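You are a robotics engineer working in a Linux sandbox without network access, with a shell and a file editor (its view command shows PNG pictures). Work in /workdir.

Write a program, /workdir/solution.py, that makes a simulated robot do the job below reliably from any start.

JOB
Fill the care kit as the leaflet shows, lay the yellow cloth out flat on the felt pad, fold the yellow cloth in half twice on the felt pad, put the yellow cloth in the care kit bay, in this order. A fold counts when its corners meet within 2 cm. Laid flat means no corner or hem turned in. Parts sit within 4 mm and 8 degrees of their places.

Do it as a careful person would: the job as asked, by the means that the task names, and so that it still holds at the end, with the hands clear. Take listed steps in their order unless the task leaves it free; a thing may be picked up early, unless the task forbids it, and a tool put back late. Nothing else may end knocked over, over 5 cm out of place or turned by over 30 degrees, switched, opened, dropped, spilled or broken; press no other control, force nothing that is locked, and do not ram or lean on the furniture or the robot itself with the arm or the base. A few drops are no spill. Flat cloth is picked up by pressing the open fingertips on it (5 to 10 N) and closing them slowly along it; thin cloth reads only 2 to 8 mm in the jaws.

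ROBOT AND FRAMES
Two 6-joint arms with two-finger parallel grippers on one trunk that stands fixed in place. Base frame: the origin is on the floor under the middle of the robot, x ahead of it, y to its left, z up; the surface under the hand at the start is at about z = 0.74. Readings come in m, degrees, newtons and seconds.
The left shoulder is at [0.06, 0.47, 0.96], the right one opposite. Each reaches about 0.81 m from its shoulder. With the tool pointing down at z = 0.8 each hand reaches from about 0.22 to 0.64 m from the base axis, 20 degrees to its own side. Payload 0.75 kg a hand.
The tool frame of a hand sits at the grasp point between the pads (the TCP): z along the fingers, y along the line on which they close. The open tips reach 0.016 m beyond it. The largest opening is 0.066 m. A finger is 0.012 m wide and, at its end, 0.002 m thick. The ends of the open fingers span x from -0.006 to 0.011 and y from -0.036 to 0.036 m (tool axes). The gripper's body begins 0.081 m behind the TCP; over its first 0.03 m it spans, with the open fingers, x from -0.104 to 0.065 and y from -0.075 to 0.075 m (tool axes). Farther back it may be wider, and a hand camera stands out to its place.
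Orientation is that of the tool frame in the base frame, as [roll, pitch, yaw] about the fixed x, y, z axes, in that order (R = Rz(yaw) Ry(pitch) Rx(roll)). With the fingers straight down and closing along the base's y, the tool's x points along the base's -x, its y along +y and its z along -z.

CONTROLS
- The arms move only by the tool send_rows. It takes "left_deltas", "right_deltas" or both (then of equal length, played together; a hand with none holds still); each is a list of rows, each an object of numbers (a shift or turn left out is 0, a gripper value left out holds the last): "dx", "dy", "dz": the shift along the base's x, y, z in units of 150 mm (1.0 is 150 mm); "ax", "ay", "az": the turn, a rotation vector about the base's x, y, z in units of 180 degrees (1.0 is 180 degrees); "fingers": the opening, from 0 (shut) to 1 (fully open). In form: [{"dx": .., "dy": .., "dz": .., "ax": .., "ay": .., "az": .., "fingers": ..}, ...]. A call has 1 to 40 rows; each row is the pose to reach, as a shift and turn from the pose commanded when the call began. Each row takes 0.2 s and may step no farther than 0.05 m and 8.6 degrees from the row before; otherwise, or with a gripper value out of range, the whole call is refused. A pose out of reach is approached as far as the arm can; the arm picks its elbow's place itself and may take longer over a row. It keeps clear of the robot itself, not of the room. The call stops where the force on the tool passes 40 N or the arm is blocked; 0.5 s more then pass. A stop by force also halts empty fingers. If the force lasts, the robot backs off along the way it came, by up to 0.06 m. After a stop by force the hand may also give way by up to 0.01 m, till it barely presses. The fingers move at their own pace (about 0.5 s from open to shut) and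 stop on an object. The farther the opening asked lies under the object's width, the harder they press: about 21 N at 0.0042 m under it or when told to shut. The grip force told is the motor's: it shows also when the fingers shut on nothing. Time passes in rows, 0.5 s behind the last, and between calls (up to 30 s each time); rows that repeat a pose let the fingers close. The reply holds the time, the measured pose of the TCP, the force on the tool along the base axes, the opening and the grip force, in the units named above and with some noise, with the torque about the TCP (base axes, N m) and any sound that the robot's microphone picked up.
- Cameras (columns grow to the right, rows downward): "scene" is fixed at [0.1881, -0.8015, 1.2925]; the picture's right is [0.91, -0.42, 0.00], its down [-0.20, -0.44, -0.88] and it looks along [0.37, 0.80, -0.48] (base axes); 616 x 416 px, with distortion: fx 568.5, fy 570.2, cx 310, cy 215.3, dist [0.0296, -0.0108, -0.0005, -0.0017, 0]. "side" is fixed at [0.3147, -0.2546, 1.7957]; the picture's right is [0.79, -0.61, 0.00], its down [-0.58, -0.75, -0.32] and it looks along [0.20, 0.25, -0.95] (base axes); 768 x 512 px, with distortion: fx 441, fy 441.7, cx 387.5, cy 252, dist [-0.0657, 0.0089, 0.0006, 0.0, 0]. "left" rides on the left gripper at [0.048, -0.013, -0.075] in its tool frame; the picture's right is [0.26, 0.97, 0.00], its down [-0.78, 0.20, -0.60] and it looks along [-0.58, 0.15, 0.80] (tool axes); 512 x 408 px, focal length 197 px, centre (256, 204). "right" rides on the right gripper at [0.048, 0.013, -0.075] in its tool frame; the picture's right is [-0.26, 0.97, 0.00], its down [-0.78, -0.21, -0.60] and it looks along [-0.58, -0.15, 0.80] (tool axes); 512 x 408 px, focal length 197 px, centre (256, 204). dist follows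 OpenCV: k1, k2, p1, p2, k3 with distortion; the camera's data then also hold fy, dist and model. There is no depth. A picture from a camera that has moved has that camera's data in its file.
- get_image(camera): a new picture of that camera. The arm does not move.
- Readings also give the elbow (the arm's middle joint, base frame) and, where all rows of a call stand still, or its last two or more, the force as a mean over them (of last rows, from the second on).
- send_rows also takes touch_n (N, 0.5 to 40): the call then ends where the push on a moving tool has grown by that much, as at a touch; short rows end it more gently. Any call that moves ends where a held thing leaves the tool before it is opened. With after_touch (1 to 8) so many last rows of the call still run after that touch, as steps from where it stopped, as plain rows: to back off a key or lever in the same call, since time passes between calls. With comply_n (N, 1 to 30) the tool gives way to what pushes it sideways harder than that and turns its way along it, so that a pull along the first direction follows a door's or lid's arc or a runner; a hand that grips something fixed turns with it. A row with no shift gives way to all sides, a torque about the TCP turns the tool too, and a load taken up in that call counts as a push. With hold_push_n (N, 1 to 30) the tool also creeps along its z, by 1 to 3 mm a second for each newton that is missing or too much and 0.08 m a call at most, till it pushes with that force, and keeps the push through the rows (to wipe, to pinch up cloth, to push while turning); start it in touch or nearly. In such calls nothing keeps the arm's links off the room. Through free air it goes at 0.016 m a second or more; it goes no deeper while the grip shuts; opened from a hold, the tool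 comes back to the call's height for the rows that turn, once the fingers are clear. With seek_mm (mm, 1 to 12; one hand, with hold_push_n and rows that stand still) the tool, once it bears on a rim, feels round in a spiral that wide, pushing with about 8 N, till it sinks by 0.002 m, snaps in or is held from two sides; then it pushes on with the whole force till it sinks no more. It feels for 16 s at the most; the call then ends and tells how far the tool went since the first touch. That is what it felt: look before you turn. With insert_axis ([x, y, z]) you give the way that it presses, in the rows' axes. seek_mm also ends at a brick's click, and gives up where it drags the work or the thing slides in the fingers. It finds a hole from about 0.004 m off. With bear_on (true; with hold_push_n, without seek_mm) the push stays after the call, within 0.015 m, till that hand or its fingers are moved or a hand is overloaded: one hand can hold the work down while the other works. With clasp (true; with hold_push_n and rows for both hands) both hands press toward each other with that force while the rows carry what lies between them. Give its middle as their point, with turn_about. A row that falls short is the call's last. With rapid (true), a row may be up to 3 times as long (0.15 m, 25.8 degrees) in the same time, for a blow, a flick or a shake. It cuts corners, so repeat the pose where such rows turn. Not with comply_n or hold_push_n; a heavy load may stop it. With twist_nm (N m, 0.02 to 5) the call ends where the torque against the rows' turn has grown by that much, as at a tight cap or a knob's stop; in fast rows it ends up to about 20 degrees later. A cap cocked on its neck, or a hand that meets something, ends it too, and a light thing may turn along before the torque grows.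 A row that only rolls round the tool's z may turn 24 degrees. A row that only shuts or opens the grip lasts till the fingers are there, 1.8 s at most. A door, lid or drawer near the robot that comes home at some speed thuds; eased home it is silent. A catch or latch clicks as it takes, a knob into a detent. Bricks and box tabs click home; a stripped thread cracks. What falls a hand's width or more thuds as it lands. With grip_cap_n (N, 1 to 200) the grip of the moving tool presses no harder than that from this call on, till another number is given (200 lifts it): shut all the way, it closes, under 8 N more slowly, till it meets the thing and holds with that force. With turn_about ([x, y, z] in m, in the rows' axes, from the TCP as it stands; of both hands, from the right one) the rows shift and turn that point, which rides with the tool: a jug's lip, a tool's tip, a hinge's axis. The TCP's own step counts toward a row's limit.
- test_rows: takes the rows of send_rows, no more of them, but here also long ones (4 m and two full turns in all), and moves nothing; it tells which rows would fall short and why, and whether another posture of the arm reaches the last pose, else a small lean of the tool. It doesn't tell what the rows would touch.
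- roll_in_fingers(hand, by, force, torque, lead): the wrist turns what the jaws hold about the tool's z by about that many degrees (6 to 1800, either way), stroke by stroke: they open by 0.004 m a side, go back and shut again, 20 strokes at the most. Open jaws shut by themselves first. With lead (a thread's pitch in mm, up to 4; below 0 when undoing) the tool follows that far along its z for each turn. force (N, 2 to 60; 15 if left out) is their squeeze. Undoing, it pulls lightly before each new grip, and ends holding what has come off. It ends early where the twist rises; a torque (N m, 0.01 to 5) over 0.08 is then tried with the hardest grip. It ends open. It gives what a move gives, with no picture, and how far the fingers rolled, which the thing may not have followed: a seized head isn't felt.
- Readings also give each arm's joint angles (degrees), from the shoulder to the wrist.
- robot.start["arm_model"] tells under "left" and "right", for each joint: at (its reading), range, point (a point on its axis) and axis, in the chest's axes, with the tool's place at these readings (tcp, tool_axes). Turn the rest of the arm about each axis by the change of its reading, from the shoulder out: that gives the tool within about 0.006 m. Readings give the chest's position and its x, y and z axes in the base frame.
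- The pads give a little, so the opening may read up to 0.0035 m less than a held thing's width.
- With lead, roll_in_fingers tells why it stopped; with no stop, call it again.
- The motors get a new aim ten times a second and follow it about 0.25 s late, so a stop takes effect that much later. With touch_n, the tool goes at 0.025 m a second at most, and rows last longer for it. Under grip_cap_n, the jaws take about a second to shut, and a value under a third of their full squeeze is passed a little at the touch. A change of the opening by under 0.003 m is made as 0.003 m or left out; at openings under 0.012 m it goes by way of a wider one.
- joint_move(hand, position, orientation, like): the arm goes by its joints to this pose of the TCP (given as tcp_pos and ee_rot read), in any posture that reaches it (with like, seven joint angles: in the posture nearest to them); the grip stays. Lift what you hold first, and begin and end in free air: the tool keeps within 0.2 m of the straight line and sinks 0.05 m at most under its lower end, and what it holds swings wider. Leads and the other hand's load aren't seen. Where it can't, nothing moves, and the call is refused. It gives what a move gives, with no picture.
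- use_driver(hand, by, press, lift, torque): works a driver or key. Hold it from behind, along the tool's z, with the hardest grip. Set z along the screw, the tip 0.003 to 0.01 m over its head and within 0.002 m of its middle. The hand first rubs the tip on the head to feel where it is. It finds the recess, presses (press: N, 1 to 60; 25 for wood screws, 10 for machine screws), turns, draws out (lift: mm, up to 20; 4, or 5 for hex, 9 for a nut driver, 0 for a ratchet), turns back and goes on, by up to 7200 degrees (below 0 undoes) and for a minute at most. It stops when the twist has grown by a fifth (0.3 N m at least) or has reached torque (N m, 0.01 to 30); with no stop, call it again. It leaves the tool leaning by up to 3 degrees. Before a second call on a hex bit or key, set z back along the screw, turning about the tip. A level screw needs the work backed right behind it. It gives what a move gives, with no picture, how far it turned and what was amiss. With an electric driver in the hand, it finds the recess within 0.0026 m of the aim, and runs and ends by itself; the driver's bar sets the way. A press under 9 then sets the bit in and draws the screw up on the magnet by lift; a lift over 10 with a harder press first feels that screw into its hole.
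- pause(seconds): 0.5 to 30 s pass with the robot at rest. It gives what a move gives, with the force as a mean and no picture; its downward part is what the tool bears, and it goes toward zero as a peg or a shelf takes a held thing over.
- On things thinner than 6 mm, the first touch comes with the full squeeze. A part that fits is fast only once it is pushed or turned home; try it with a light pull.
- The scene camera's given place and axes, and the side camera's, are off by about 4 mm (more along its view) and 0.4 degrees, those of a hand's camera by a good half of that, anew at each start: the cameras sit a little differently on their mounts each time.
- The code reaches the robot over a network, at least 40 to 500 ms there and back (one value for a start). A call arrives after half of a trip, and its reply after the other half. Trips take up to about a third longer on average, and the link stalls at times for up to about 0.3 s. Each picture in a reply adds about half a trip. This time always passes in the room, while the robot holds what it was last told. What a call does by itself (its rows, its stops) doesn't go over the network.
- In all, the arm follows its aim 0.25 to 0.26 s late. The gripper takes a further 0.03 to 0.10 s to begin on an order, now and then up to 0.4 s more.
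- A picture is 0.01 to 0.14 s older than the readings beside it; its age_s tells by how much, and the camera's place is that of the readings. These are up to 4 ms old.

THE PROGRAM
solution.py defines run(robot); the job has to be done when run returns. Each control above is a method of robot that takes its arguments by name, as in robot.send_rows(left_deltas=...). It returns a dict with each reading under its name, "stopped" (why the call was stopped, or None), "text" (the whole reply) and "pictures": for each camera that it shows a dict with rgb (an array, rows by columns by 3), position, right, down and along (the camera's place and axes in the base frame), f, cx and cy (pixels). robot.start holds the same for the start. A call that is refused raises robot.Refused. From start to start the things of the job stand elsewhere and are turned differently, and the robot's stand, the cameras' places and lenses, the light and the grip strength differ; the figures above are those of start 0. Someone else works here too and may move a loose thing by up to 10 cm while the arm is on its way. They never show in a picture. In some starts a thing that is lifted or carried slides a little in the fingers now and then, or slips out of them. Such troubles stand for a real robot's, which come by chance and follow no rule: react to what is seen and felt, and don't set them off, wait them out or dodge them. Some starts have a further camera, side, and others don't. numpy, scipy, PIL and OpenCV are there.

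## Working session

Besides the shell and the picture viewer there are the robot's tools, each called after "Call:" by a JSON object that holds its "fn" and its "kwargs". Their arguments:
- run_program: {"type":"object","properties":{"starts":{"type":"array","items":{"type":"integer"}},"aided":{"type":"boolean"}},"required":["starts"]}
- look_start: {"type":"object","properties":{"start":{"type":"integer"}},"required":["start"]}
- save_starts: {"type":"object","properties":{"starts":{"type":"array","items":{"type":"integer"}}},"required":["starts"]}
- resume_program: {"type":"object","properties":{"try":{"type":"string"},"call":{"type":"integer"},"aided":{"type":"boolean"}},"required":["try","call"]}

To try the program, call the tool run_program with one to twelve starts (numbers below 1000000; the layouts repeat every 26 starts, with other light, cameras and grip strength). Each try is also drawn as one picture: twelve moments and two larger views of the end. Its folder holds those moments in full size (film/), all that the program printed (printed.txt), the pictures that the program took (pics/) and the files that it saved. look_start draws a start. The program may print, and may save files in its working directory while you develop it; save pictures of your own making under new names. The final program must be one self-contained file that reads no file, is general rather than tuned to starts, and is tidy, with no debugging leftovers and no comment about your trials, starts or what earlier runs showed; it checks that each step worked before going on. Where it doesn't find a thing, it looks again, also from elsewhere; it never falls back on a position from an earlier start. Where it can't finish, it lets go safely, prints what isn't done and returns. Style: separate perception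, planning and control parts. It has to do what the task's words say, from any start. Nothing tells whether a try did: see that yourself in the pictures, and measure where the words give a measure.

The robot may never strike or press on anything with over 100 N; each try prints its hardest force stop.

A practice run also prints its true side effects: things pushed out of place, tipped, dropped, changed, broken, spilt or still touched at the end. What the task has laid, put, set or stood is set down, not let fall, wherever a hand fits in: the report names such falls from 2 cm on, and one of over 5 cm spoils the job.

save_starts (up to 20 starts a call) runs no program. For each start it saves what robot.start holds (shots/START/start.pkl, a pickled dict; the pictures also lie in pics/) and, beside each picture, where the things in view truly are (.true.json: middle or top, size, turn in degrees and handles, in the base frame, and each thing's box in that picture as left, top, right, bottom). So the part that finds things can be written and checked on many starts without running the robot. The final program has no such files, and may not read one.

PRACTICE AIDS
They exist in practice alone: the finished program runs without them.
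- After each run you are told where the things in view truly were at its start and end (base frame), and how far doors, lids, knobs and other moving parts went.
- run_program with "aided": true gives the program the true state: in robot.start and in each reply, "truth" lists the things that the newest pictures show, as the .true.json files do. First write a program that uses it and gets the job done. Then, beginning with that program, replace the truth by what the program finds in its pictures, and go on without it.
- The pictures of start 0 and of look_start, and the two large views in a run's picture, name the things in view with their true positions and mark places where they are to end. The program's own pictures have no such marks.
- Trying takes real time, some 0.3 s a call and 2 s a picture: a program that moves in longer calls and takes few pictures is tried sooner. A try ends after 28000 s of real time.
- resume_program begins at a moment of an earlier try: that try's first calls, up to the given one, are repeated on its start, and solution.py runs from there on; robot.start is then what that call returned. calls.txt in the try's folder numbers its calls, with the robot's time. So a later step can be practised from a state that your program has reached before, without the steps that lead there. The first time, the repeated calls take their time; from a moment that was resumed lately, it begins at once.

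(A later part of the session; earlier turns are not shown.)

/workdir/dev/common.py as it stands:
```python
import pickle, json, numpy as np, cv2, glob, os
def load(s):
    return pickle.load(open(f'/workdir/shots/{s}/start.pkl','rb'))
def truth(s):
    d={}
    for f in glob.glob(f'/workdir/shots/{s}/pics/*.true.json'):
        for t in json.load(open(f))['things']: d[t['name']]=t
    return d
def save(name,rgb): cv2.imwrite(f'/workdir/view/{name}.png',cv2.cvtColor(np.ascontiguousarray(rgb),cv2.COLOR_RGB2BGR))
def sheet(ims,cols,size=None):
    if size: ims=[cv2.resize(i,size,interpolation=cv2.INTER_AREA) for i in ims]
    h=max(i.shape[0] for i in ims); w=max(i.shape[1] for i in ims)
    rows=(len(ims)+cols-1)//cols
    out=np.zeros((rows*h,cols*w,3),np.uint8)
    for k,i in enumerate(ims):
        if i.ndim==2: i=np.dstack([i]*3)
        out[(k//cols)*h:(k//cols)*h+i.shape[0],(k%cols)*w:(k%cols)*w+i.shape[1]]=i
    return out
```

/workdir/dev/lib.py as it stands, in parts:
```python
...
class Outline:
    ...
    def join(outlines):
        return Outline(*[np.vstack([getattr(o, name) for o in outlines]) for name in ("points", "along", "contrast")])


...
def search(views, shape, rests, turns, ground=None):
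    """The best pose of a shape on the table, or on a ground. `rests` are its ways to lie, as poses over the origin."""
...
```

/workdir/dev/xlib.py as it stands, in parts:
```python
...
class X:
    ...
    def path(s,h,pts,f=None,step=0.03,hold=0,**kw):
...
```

View /workdir/view/a.png

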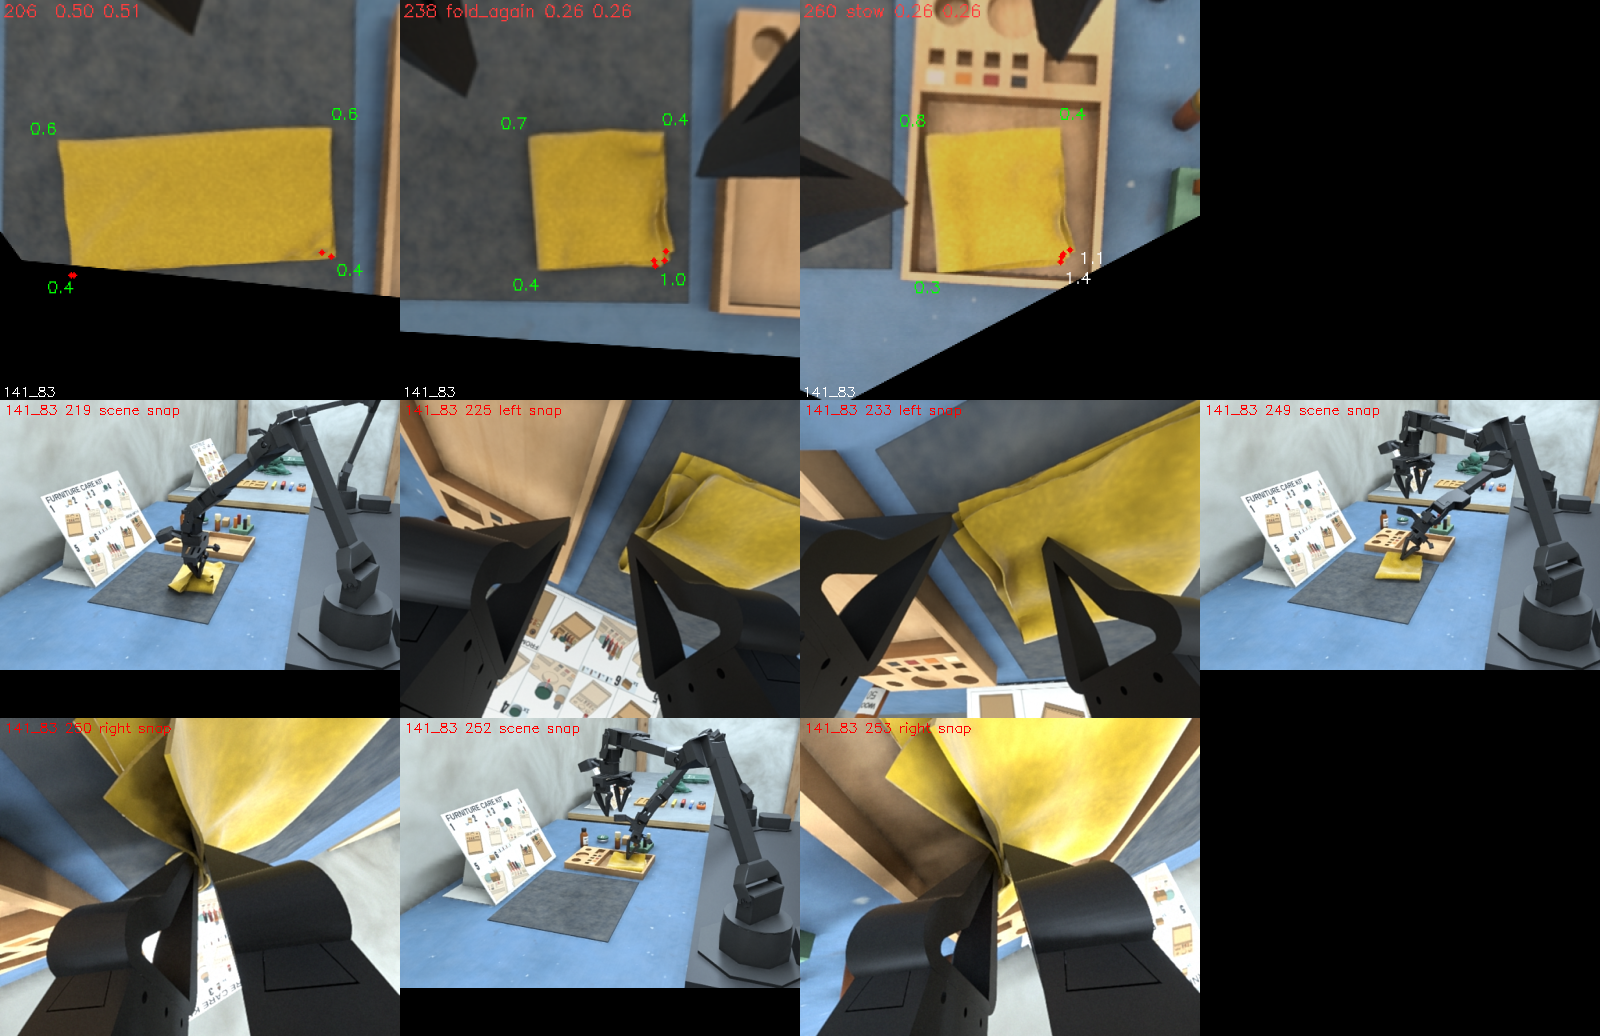

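```bash
cd /workdir/runs; python - <<'E'
import glob,re
for d in sorted(glob.glob('11[1-3]_*')+glob.glob('136_*')):
    L=open(d+'/log.txt').read().split('\n'); out=[]; n=0
    for i,l in enumerate(L):
        if l.endswith('take_lowest'):
            n+=1
            if n>1: break
        if n==1:
            if l.startswith('  tip'): out.append('tip'+l.split(']')[1].split()[0])
            elif l.startswith('  pinch'): out.append(l.split()[1][0]+l.split()[2])
            elif l.startswith('  span'): out.append('s'+l.split()[1])
            elif l.startswith('  spread'): out.append('nb'+l.split()[-1][0])
            elif l.startswith('shape'):
                m=re.match(r'shape ([\d.]+) \[.*?\] (\[.*?\]) [\d.]+ (\[.*?\])',l); out.append(f'=> {m[1]} {m[2]} {m[3]}'); break
    print(d,' '.join(out))
E
```

```text
111_start28 
111_start29 
111_start32 
111_start34 
111_start35 
111_start36 
111_start39 
111_start47 
111_start48 
111_start49 
112_start41 
112_start44 
113_start52 tip1.6 r1.9 s0.243 l0.2 s0.202 nbT r0.3 s0.202 => 0.89 [265, 214, 286, 275] [0.7, 1.2, 0.8, 0.4]
113_start53 tip2.8 r1.6 s0.223 l0.3 s0.188 nbT r0.4 s0.205 => 0.949 [273, 255, 268, 271] [0.5, 0.7, 0.8, 0.3]
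113_start54 tip2.6 r3.0 s0.272 l0.3 s0.199 nbT r0.3 s0.209 => 0.955 [264, 249, 279, 271] [0.9, 0.4, 0.9, 0.4]
113_start56 tip0.5 r0.4 s0.27 l0.3 s0.189 nbF rNone s0.231 nbT rNone rNone s0.213 => 0.719 [277, 168, 283, 253] [0.5, 0.5, 1.8, 2.0]
113_start57 tip0.5 r0.4 s0.289 l0.3 s0.198 nbF rNone s0.226 nbT r0.3 s0.208 => 0.737 [278, 174, 270, 265] [0.2, 0.9, 1.0, 2.7]
113_start58 tip0.5 r0.4 s0.306 l0.3 s0.203 nbF rNone s0.216 nbT r0.3 s0.205 => 0.785 [271, 181, 293, 251] [0.5, 0.8, 1.7, 2.8]
113_start60 tip0.5 r0.5 s0.289 l0.2 s0.208 nbF rNone s0.222 nbT r0.5 s0.206 => 0.721 [272, 173, 268, 258] [0.4, 1.1, 1.2, 2.9]
113_start62 tip0.5 r0.4 s0.285 l0.3 s0.212 nbF rNone s0.207 nbT r0.3 s0.225 => 0.699 [271, 126, 310, 269] [0.3, 0.9, 1.4, 1.6]
113_start65 tip0.9 r1.0 s0.241 l0.3 s0.199 nbT r0.4 s0.211 => 0.912 [266, 222, 292, 275] [0.4, 0.3, 1.3, 0.4]
113_start68 tip0.5 r0.5 s0.302 l0.3 s0.213 nbT r0.5 s0.217 => 0.959 [264, 274, 272, 269] [0.4, 0.5, 0.4, 0.4]
113_start70 tipinf tip1.1 rNone s0.252 l0.2 s0.185 nbT r0.4 s0.216 => 0.885 [269, 223, 279, 273] [0.3, 0.6, 1.1, 0.3]
113_start73 tip0.5 r0.3 s0.274 l0.5 s0.195 nbT r0.6 s0.213 => 0.969 [272, 275, 273, 271] [0.5, 0.6, 0.5, 0.4]
136_start55 tip0.3 r0.3 s0.29 l0.2 s0.21 nbT r0.3 s0.212 => 0.952 [265, 250, 279, 274] [0.5, 1.6, 0.5, 0.4]
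136_start61 tip0.7 tip0.4 tip1.6 tip1.3 => 0.293 [117, 226, 59, 196] [2.9, 0.8, 0.9, 1.9]
136_start78 
136_start79 tip0.6 r0.5 s0.3 l0.3 s0.211 nbT r0.3 s0.202 => 0.945 [269, 243, 268, 273] [0.5, 0.5, 2.2, 0.3]
136_start80 tip1.0 r1.1 s0.228 l0.2 s0.197 nbT r0.4 s0.206 => 0.955 [274, 260, 275, 267] [0.6, 0.8, 0.6, 0.3]
136_start82 tip0.4 r0.4 s0.299 l0.2 s0.198 nbT r1.5 s0.242 => 0.777 [174, 273, 274, 293] [1.3, 0.6, 0.6, 3.1]
136_start83 tipinf rNone s0.248 l0.2 s0.188 nbT r0.4 s0.203 => 0.964 [262, 277, 276, 277] [0.7, 0.5, 0.5, 0.3]
136_start85 tip0.5 r0.6 r0.8 s0.286 l0.2 s0.212 nbT r0.5 s0.21 => 0.927 [257, 265, 272, 257] [1.0, 0.6, 1.3, 0.5]
136_start88 tipinf tip0.5 r0.4 => 0.52 [277, 124, 295, 78] [2.0, 1.5, 1.2, 0.5]
136_start89 tip0.6 r0.6 s0.29 l0.2 s0.211 nbT r0.6 s0.198 => 0.896 [265, 232, 272, 271] [0.3, 0.3, 1.2, 0.3]
136_start90 tip0.6 r0.5 s0.246 l0.3 s0.201 nbT r0.6 s0.201 => 0.887 [263, 273, 242, 273] [0.6, 0.5, 0.7, 0.2]
136_start92 
```

```bash
cd /workdir/dev; cat > t63.py <<'E'
import glob,re,cv2,os
from common import save,sheet
ims=[]
for d in sorted(glob.glob('/workdir/runs/113_*')+glob.glob('/workdir/runs/136_*')):
    L=open(d+'/log.txt').read(); m=re.search(r'\[(\d+)\] t=\d+ take_lowest',L); a=re.search(r'\[(\d+)\] t=\d+ take_apex',L)
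    if not m or not a: continue
    f=[f for f in sorted(glob.glob(d+'/show_*.png')) if int(m[1])<int(f[-8:-4])<int(a[1])][-1]
    im=cv2.resize(cv2.imread(f)[...,::-1].copy(),(250,250)); cv2.putText(im,os.path.basename(d),(2,245),0,.45,(255,255,255),1); ims.append(im)
save('a',sheet(ims,6))
E
PYTHONPATH=. python t63.py
```

```text
Traceback (most recent call last):
  File "/workdir/dev/t63.py", line 1, in <module>
    import glob,re,cv2,os
ModuleNotFoundError: No module named 'cv2'
```

View /workdir/view/a.png

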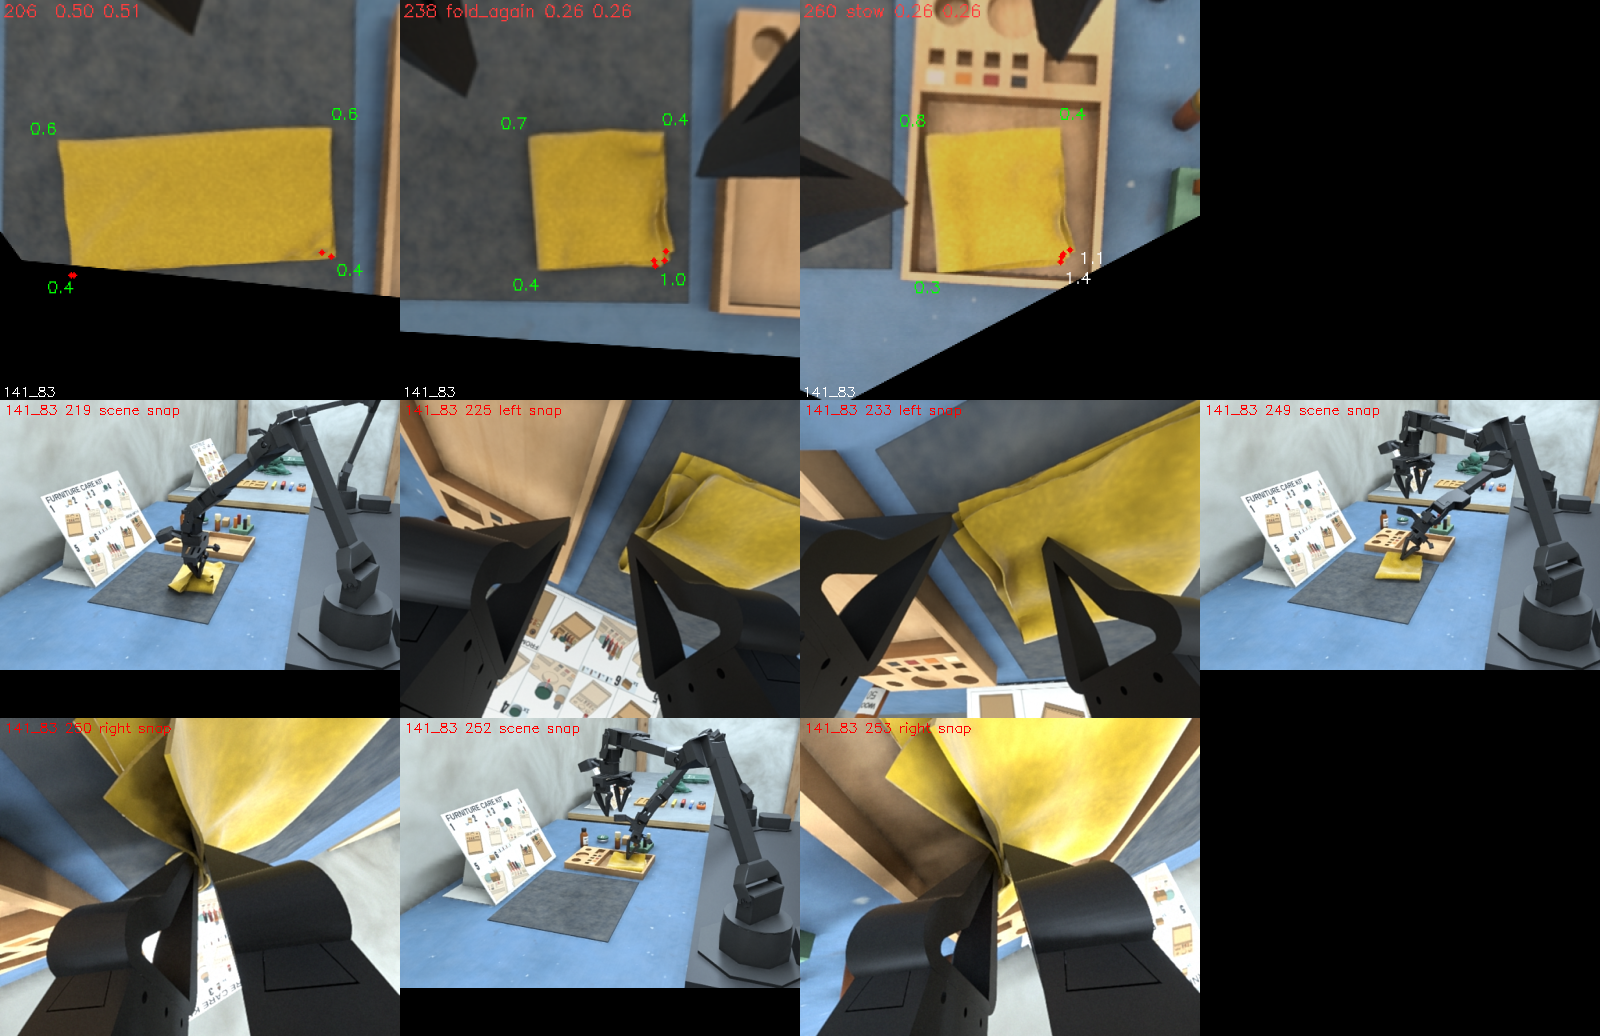

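```bash
cd /workdir/dev; cat > t63.py <<'E'
import glob,re,cv2,os
from common import save,sheet
ims=[]
for d in sorted(glob.glob('/workdir/runs/113_*')+glob.glob('/workdir/runs/136_*')):
    L=open(d+'/log.txt').read(); m=re.search(r'\[(\d+)\] t=\d+ take_apex',L); a=re.search(r'\[(\d+)\] t=\d+ take_neighbour',L)
    if not m or not a: continue
    f=[f for f in sorted(glob.glob(d+'/show_*.png')) if int(m[1])<int(f[-8:-4])<int(a[1])][-1]
    im=cv2.resize(cv2.imread(f)[...,::-1].copy()[20:220],(330,220)); im=(255*(im/255.)**1.6).astype('uint8'); cv2.putText(im,os.path.basename(d),(2,215),0,.45,(255,255,255),1); ims.append(im)
save('a',sheet(ims,5))
E
PYTHONPATH=.:$PYTHONPATH python t63.py
```

```text
(no output)
```

View /workdir/view/a.png

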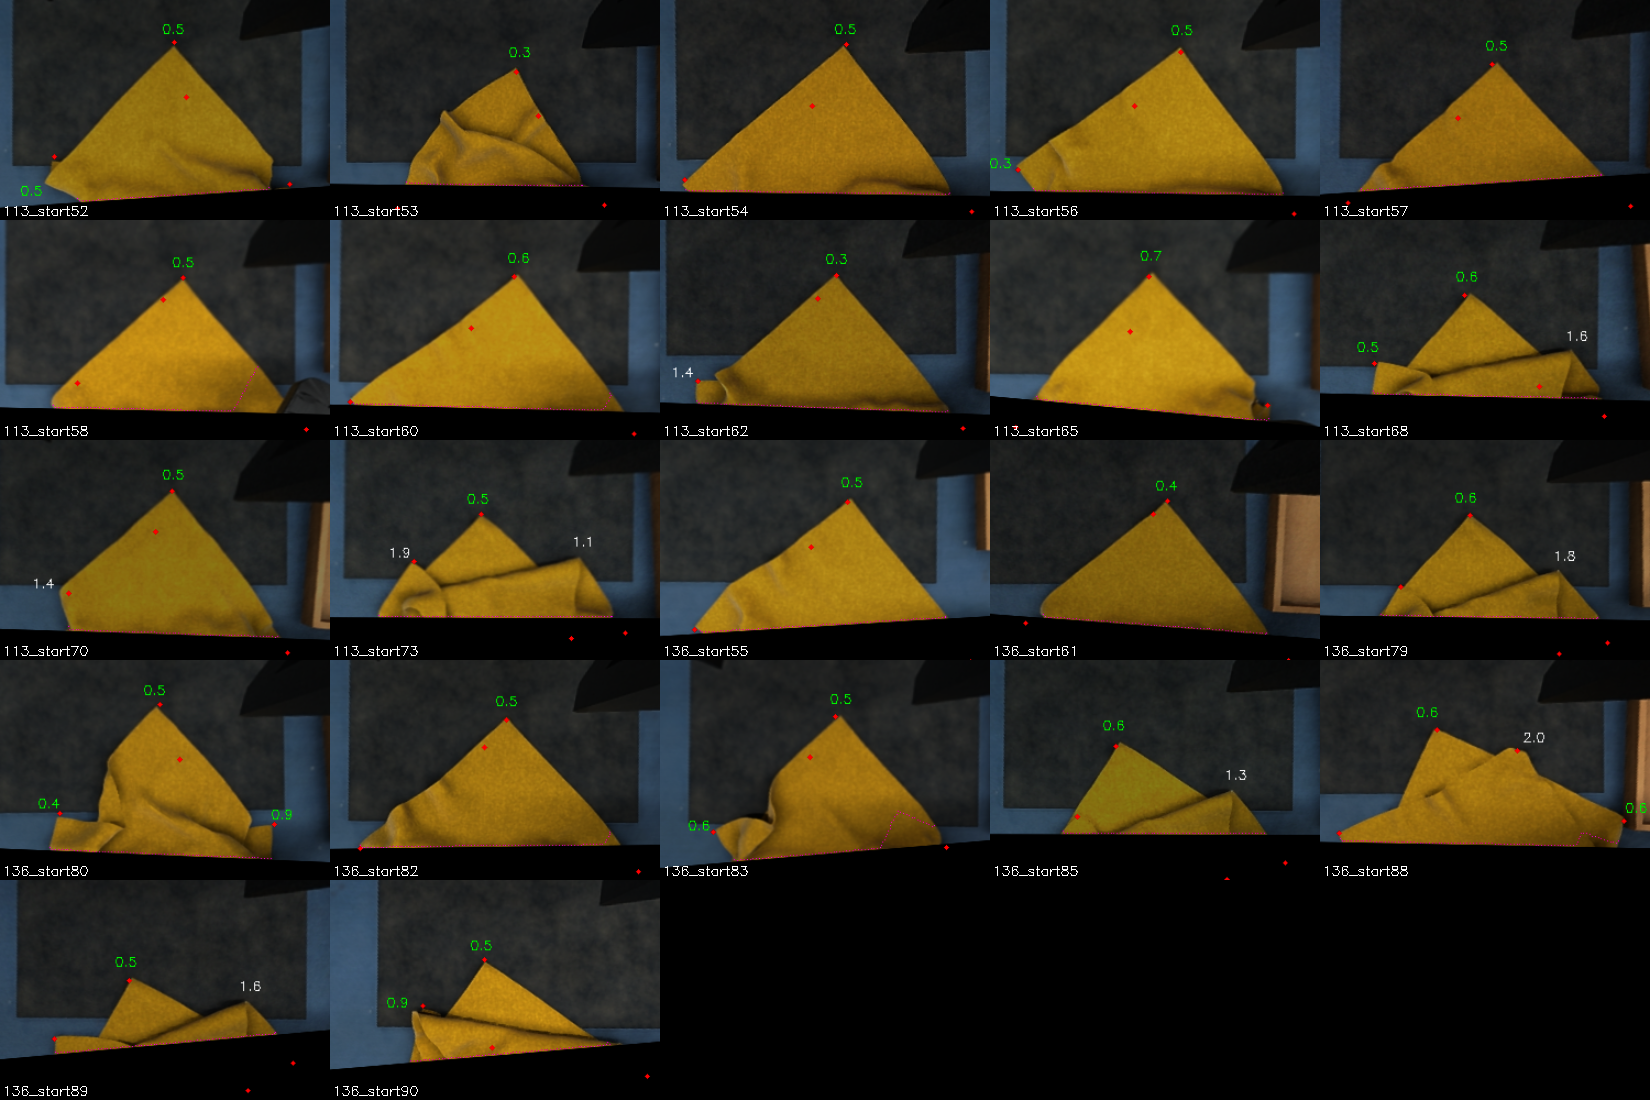

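```bash
cd /workdir/dev; wc -l src/*.py; cat src/g_cloth.py
```

```text
   196 src/a_geometry.py
   295 src/b_models.py
   664 src/c_perception.py
   197 src/c_sight.py
   243 src/d_planning.py
   317 src/d_zcloth.py
   178 src/e_control.py
   286 src/e_zcloth.py
   370 src/f_job.py
   305 src/g_cloth.py
    23 src/h_run.py
  3074 total


# ======================================================================================
# The job: the cloth
# ======================================================================================


class ClothWork:
    """Looks at the cloth, takes the one step that its state asks for, and looks again.

    `stage` is the last state that was seen on the pad: None, or the number of folds."""

    PATIENCE = 2400     # seconds

    def __init__(self, job):
        self.job, self.scene = job, job.scene
        self.left, self.right = self.arms = job.arms
        self.hands = Pinches(job.scene, job.travel)
        self.around, self.stage, self.stowed = None, None, False
        self.unravelled = 0     # how often it has been begun with from a heap
        self.effort = 0         # the steps and mishaps since it last came a stage farther
        self.mends = None       # its areas before the mends since it was laid out; nought before a rub

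    @property
    def pad(self):
        pose = self.scene.things["pad"].pose
        return upright(*pose.p[:2], FELT, wrap(pose.yaw, np.pi))

    @property
    def bay(self):
        pose = self.scene.things["tray"].pose @ upright(*BAY.centre, BAY.bottom)
        return upright(*pose.p, wrap(pose.yaw, np.pi / 2))

    def on_pad(self, x=0.0, y=0.0, yaw=0.0):
        """A pose relative to where the middle of the flat cloth's near hem is to lie."""
        return self.pad @ upright(*(np.array([0.014 + x, 0.026 + CLOTH_SIDE / 2 + y]) - PAD.solids[0].half), 0, yaw)

    def off_pad(self, cloth):
        """A shift toward where all of the cloth is well on the pad, first away from the tray; none if it lies on it."""
        points, half = self.pad.local(cloth.outline)[:, :2], np.array(PAD.solids[0].half)
        if (np.abs(points) < half - 0.001).all():
            return np.zeros(3)
        ahead, aside = np.maximum(0, 0.012 - half - points.min(0)) - np.maximum(0, points.max(0) + 0.012 - half)
        return self.pad.R @ [ahead * (aside < 0.03), aside, 0]

    def view(self, arm, target, distance):
        """A view from above, square to the table, with the other hand blanked out."""
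        other = self.job.other(arm)
        turn = -15 - bearing(target - arm.kin.shoulder) / DEG if arm is self.left else 0
        view = self.job.look_at(arm, target, distance, turn, -5, alone=other not in self.hands.grips)
        view.hide_arm(other)
        return view

    def look(self, around, distance=0.5):
        """The cloth, from as many views as it takes to see all of it."""
        views, places = [], [around, self.pad.p, self.pad.p - [0.22, 0, 0], self.bay.p]
        while places and len(views) < 5:
            place = places.pop(0)
            arm = self.right if place[1] < self.bay.p[1] + 0.07 else self.left
            arm = self.job.other(arm) if arm in self.hands.grips else arm
            views.append(self.view(arm, place, distance))
            if views[-1].registered["tray"] is False and not self.hands.grips:
                self.job.find_tray()
            cloth = Cloth(views, self.scene)
            if cloth.found and (not cloth.cut.any() or self.hands.grips or len(views) == 5):
                SHOW(cloth, views)
                return cloth
            if cloth.found:
                places.insert(0, cloth.outline[cloth.cut].mean(0))
        raise Mishap("the cloth is not found")

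    def finish(self):
        """Works till the cloth lies folded in the bay, or the time for it is up."""
        deadline = self.job.clock + self.PATIENCE
        while not self.stowed and self.job.clock < deadline:
            try:
                self.step()
            except Mishap as mishap:
                LOG("MISHAP", mishap)
                self.effort += 2
                self.put_down()

    def step(self):
        """Sees whether the cloth lies folded in the bay, and otherwise brings it a step nearer to that."""
        if self.around is None:
            self.around = self.pad.p
            self.scene.table_edge = table_edge(self.view(self.left, self.pad.p - [0.25, 0, 0], 0.4))
        cloth = self.look(self.around, 0.5 if self.stage is None else 0.36)
        self.around, folds = cloth.middle, cloth.folds()
        self.effort += 1
        if folds and (self.stage is None or folds > self.stage + 1):
            folds = None
        if folds == 2 and cloth.beyond(self.bay, BAY.half) < 0.003 * max(1, self.effort - 1):
            self.stowed = True
        elif folds is None or self.effort > 16:
            self.stage = None
            self.open_up(cloth)
        elif folds == 0 and self.stage != 0 and self.off_pad(cloth).any():
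            self.slide(cloth, self.off_pad(cloth))
        elif folds == 0 and self.stage != 0 and not cloth.is_flat(0.955, 0.263, 1.3) and len(self.mends or []) < 3:
            self.mend(cloth)
        else:
            self.stage, self.effort = folds, self.effort * (folds == self.stage)
            (self.fold_once, self.fold_again, self.stow)[folds](cloth)

    def lay(self, lay, wish):
        """Lifts the cloth, draws it taut if both hands hold it, and lays it down in the lane nearest to a wished one."""
        hands, both = self.hands, len(self.hands.grips) == 2
        span = np.clip(hands.span - 0.005, 0.12, 0.3) * both
        lane = lay.lane(self.scene, self.arms, hands.grips, span, wish)
        self.around = lane.apply([np.mean(lay.area, axis=0)[0], 0, 0])
        top = lay.stops(lane, hands.grips, span)[0]
        hands.carry([halfway(hands.now(), top), top], pace=0.035)
        if both:
            span = hands.stretch(self.left, self.right)
            lane = lay.lane(self.scene, self.arms, hands.grips, span, wish)
            hands.carry(lay.stops(lane, hands.grips, span)[:1])
        self.job.link.call("pause", seconds=0.5)
        hands.carry(lay.stops(lane, hands.grips, span)[1:])
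        return lane

    def put_down(self):
        """Lets go of the cloth, after lowering it if it hangs."""
        hands = self.hands
        for arm in [arm for arm in hands.grips if not hands.holds(arm)]:
            hands.release(arm, push=0)
        for arm in [arm for arm in self.arms if arm not in hands.grips and arm.gap < 0.02]:
            with suppress(Mishap):
                arm.grip(PINCH_GAP)
        with suppress(Mishap):
            for arm in [arm for arm in self.arms if hands.grips and arm not in hands.grips]:
                self.job.park(arm)
            if any(spot.p[2] > FELT + 0.15 for spot in hands.now().values()):
                self.lay(TRIANGLE if len(hands.grips) == 2 else TRAIL, self.on_pad(-0.06))
        with suppress(Mishap):
            if any(spot.p[2] > FELT + 0.04 for spot in hands.now().values()):
                hands.carry([{arm: spot.raised(FELT + 0.03 - spot.p[2]) for arm, spot in hands.now().items()}])
        hands.release(*hands.grips, push=0)

    def slide(self, cloth, shift, arm=None, layers=1):
        """One stroke that draws the cloth along as it lies, by the edge or the corner that leads."""
        box, sides = cloth.box()
        way = unit(self.pad.R.T @ shift)
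        handle = way / np.max(np.abs(way[:2]) / (sides / 2 - 0.025))
        start = box.apply(handle - way * 0.035 * np.abs(np.sin(2 * bearing(way))))
        stroke = unit(shift) * min(np.linalg.norm(shift) + 0.01 / layers, 0.15)
        LOG("  slide", start.round(3), shift.round(3), round(box.yaw / DEG))
        self.hands.slide(arm or self.left, cloth, start, start + stroke, layers)
        self.around = cloth.middle + stroke

    # ---- laying it out

    def open_up(self, cloth):
        """Mends a cloth that lies nearly flat; else lays it out, by two open corners or after unravelling it."""
        if self.mends is not None and len(self.mends) < 9 and self.effort <= 16 and cloth.area > (0.68 if self.mends else 0.76) * CLOTH_SIDE ** 2:
            return self.mend(cloth)
        pair = near_corners(cloth, self.right, self.left, self.scene)
        if pair and self.effort < 12:
            self.effort += 3
            self.hands.pinch(pair)
        else:
            self.unravel(cloth)
        self.lay_flat()

    def mend(self, cloth):
        """Pulls the worst corner into place. Where it is turned under, or a pull hasn't helped, a rub inward unrolls it first."""
        corner, goal = cloth.worst_corner()
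        if self.scene.from_tray(goal.p) < 0.02 or self.scene.from_tray(cloth.outline).min() < -0.005:
            return self.slide(cloth, self.pad.R @ [0, 0.04, 0])
        inward, edge = -heading_vector(goal.yaw + np.pi / 4), cloth.nearest(goal.p)
        lack, last = np.linalg.norm(edge - goal.p), (self.mends or [None])[-1]
        rub = last != 0 and lack > 0.01 and (corner.flaw > 1.15 or (last and cloth.area < last + 0.01 * CLOTH_SIDE ** 2))
        self.mends = (self.mends or []) + [0 if rub else cloth.area]
        LOG("  mend", bool(rub), round(corner.flaw, 1), (goal.local(corner.point)[:2] * 1000).round(), (goal.local(edge)[:2] * 1000).round(), TRUE(goal.p))
        if rub:
            way = unit((edge - goal.p) * [1, 1, 0] + inward * 0.004)
            start = goal.apply(np.minimum(goal.local(edge + way * 0.011), [-0.014, -0.014, 0]))
            self.hands.rub(self.left, cloth, nip(self.scene.ground(start), bearing(way)), way * min(2 * lack + 0.012, 0.12))
        elif np.linalg.norm(corner.point - goal.p) > 0.016:
            start = nip(self.scene.ground(corner.point + corner.inward * 0.016), bearing(corner.inward))
            self.hands.rub(self.left, cloth, start, (goal.p - corner.point) * [1, 1, 0] - inward * 0.012)
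        else:
            self.hands.smooth(self.left, corner.point, -inward)

    def unravel(self, cloth):
        """Passes from hold to hold, till the hands have two neighbouring corners."""
        self.unravelled, self.effort, self.mends = self.unravelled + 1, 0, None
        self.hands.pinch({self.left: first_pinch(cloth, self.left, self.scene, self.unravelled)})
        self.take_lowest()
        self.take_apex()
        self.take_neighbour()

    def take_lowest(self):
        """Trails the cloth down from the left hand; the right hand takes the end that lands first."""
        for lay in (TRAIL, SHORT_TRAIL):
            self.job.park(self.right)
            lane = self.lay(lay, upright(0.28, 0, TABLE, 82 * DEG))
            for last in (False, True):
                tip = self.look(lane.apply([0.08, 0, 0]), 0.28).tip(-lane.R[:, 0])
                LOG("  tip", lane.local(tip.point).round(2), round(tip.flaw, 1), round(pinch_cost(self.right, tip, self.scene), 1))
                if pinch_cost(self.right, tip, self.scene) < 25:
                    return self.hands.pinch({self.right: tip})
                short = 0.12 - lane.local(tip.point)[0]
                if last or short < 0.02:
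                    break
                self.hands.carry([{self.left: self.hands.now()[self.left].shifted(lane.R[:, 0] * short)}])
        raise Mishap("the end of the cloth is out of reach")

    def take_apex(self):
        """Lays the cloth down from any two points; the left hand takes the corner that comes to lie open."""
        lane = self.lay(TRIANGLE, self.on_pad(-0.06))
        self.hands.release(self.left)
        corner = apex(self.look(lane.apply([0.15, 0.03, 0]), 0.36), lane, tip_of(self.right.pose), self.left, self.scene)
        self.hands.pinch({self.left: corner}, turn=135 * DEG)

    def take_neighbour(self):
        """Lays the hem down that hangs from the left hand; the right hand takes its other end."""
        lane = self.lay(SLANT, self.on_pad(0, -0.12, 55 * DEG))
        self.hands.release(self.right, push=0)
        spot = self.hands.now()[self.left]
        self.hands.carry([{self.left: spot.shifted(lane.R @ [0.11, 0, -0.025])}])
        cloth = self.look(spot.p - 0.1 * lane.R[:, 0] - 0.05 * UP, 0.28)
        corner = neighbour(cloth, tip_of(self.left.pose), self.right, self.scene)
        LOG("  spread", round(cloth.area / CLOTH_SIDE ** 2, 2), corner is not None)
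        self.hands.pinch({self.right: corner or hem_end(cloth, lane, self.right, self.scene)})

    def lay_flat(self):
        self.mends = []
        self.lay(FLAT, self.on_pad())
        self.hands.release(*self.arms)

    # ---- folding it

    def fold_once(self, cloth):
        """Lifts the near hem, rolls half of the cloth over, and brings the hem down on the other one."""
        spots = hem_spots(cloth, self.scene)
        middle, span = (spots[0].p + spots[1].p) / 2, np.linalg.norm(spots[0].p - spots[1].p)
        if min(scoop_options(self.right.kin, spots[0], self.hands.obstacles, 2 * DEG)[1], default=np.inf) > 20:
            goal = IN_REACH.lane(self.scene, self.arms, self.arms, span, self.on_pad(-0.05))
            return self.slide(cloth, (goal.apply([BITES[1], 0, 0]) - middle) * [1, 1, 0])
        self.hands.scoop(cloth, dict(zip((self.right, self.left), spots)), 1, sides={self.left.kin: [-90]})
        span, aside = self.hands.span, np.clip(self.on_pad().local(middle)[1], 0, 0.04)
        lane = HALF.lane(self.scene, self.arms, self.arms, span, self.on_pad(0.01, aside))
        self.around = lane.apply([0.07, 0, 0])
        for shortest in (0.262, 0.25):
            self.hands.carry(HALF.stops(lane, self.arms, span))
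            if hem := self.lower_hem(lane, shortest):
                over, down = ONTO_HEM.stops(hem, self.arms, span)
                self.hands.carry([over], pace=0.015)
                self.hands.leave(down)
                self.job.park(self.right)
                for side in (1, -1):
                    self.hands.smooth(self.left, hem.apply([0, side * CLOTH_SIDE / 2, 0]), hem.R @ unit(np.array([-1.0, side, 0])), 2)
                return
        raise Mishap("the lower corners don't lie open")

    def lower_hem(self, lane, shortest):
        """The lane at the middle of the hem that lies; None unless the left hand's camera sees both corners open."""
        ends, aim = [], self.left.pose.R
        for side, turn, lean, tilt in ((1, -85, -20, 5), (-1, -65, 34, 15)):
            self.hands.turn(self.left, lane.R @ rot_y(tilt * DEG) @ tool_rotation(turn * DEG, lean * DEG))
            view = self.scene.look(self.left)
            view.hide_arm(self.right)
            cloth = Cloth([view], self.scene)
            corner = cloth.corner_near(lane.apply([0, side * CLOTH_SIDE / 2, 0]), 0.06)
            LOG("  below", corner and ((lane.local(corner.point) * 1000).round().tolist(), round(float(corner.flaw), 1), TRUE(corner.point), TRUE(cloth.squared(corner, lane))))
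            if corner and corner.flaw < 3:
                ends.append(cloth.squared(corner, lane))
        self.hands.turn(self.left, aim)
        if len(ends) < 2 or np.linalg.norm(ends[0] - ends[1]) < shortest:
            return None
        return upright(*np.mean(ends, axis=0)[:2], FELT, bearing(ends[0] - ends[1]) - np.pi / 2)

    def fold_again(self, cloth):
        """Scoops up the left end of the strip, turns it over onto the right end, and smooths it out."""
        start, stops, end = arch(cloth, self.scene)
        self.hands.scoop(cloth, {self.left: start}, 2)
        self.around = (cloth.middle + end.p) / 2
        self.hands.carry([{self.left: stop} for stop in stops])
        self.hands.comb(self.left, end.raised(0.011))
        corner = cloth.rectangle()[0]
        self.hands.smooth(self.left, corner, unit((corner - end.apply([-0.015, 0, 0])) * [1, 1, 0]), 4)

    # ---- stowing it

    def stow(self, cloth):
        """Draws the folded cloth over the rim of the bay by its open side, so that no layer can slip."""
        start = open_side(cloth, self.scene)
        stops = into_bay(start, self.bay)
        arm = self.right if overreach(self.left.kin, stops[-1].p) > overreach(self.right.kin, start.p) else self.left
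        LOG("  stow", arm.hand, self.bay.local(start.p).round(3), round(start.yaw / DEG))
        self.hands.scoop(cloth, {arm: start}, 4)
        SNAP(); PIC(arm)
        self.around = self.bay.p
        self.hands.carry([{arm: stop} for stop in stops], pace=0.015)
        SNAP(); PIC(arm)
        self.hands.release(arm, gap=BITES[4] + 0.004, push=0)


def SNAP():
    pass


def SHOW(cloth, views):
    pass
```

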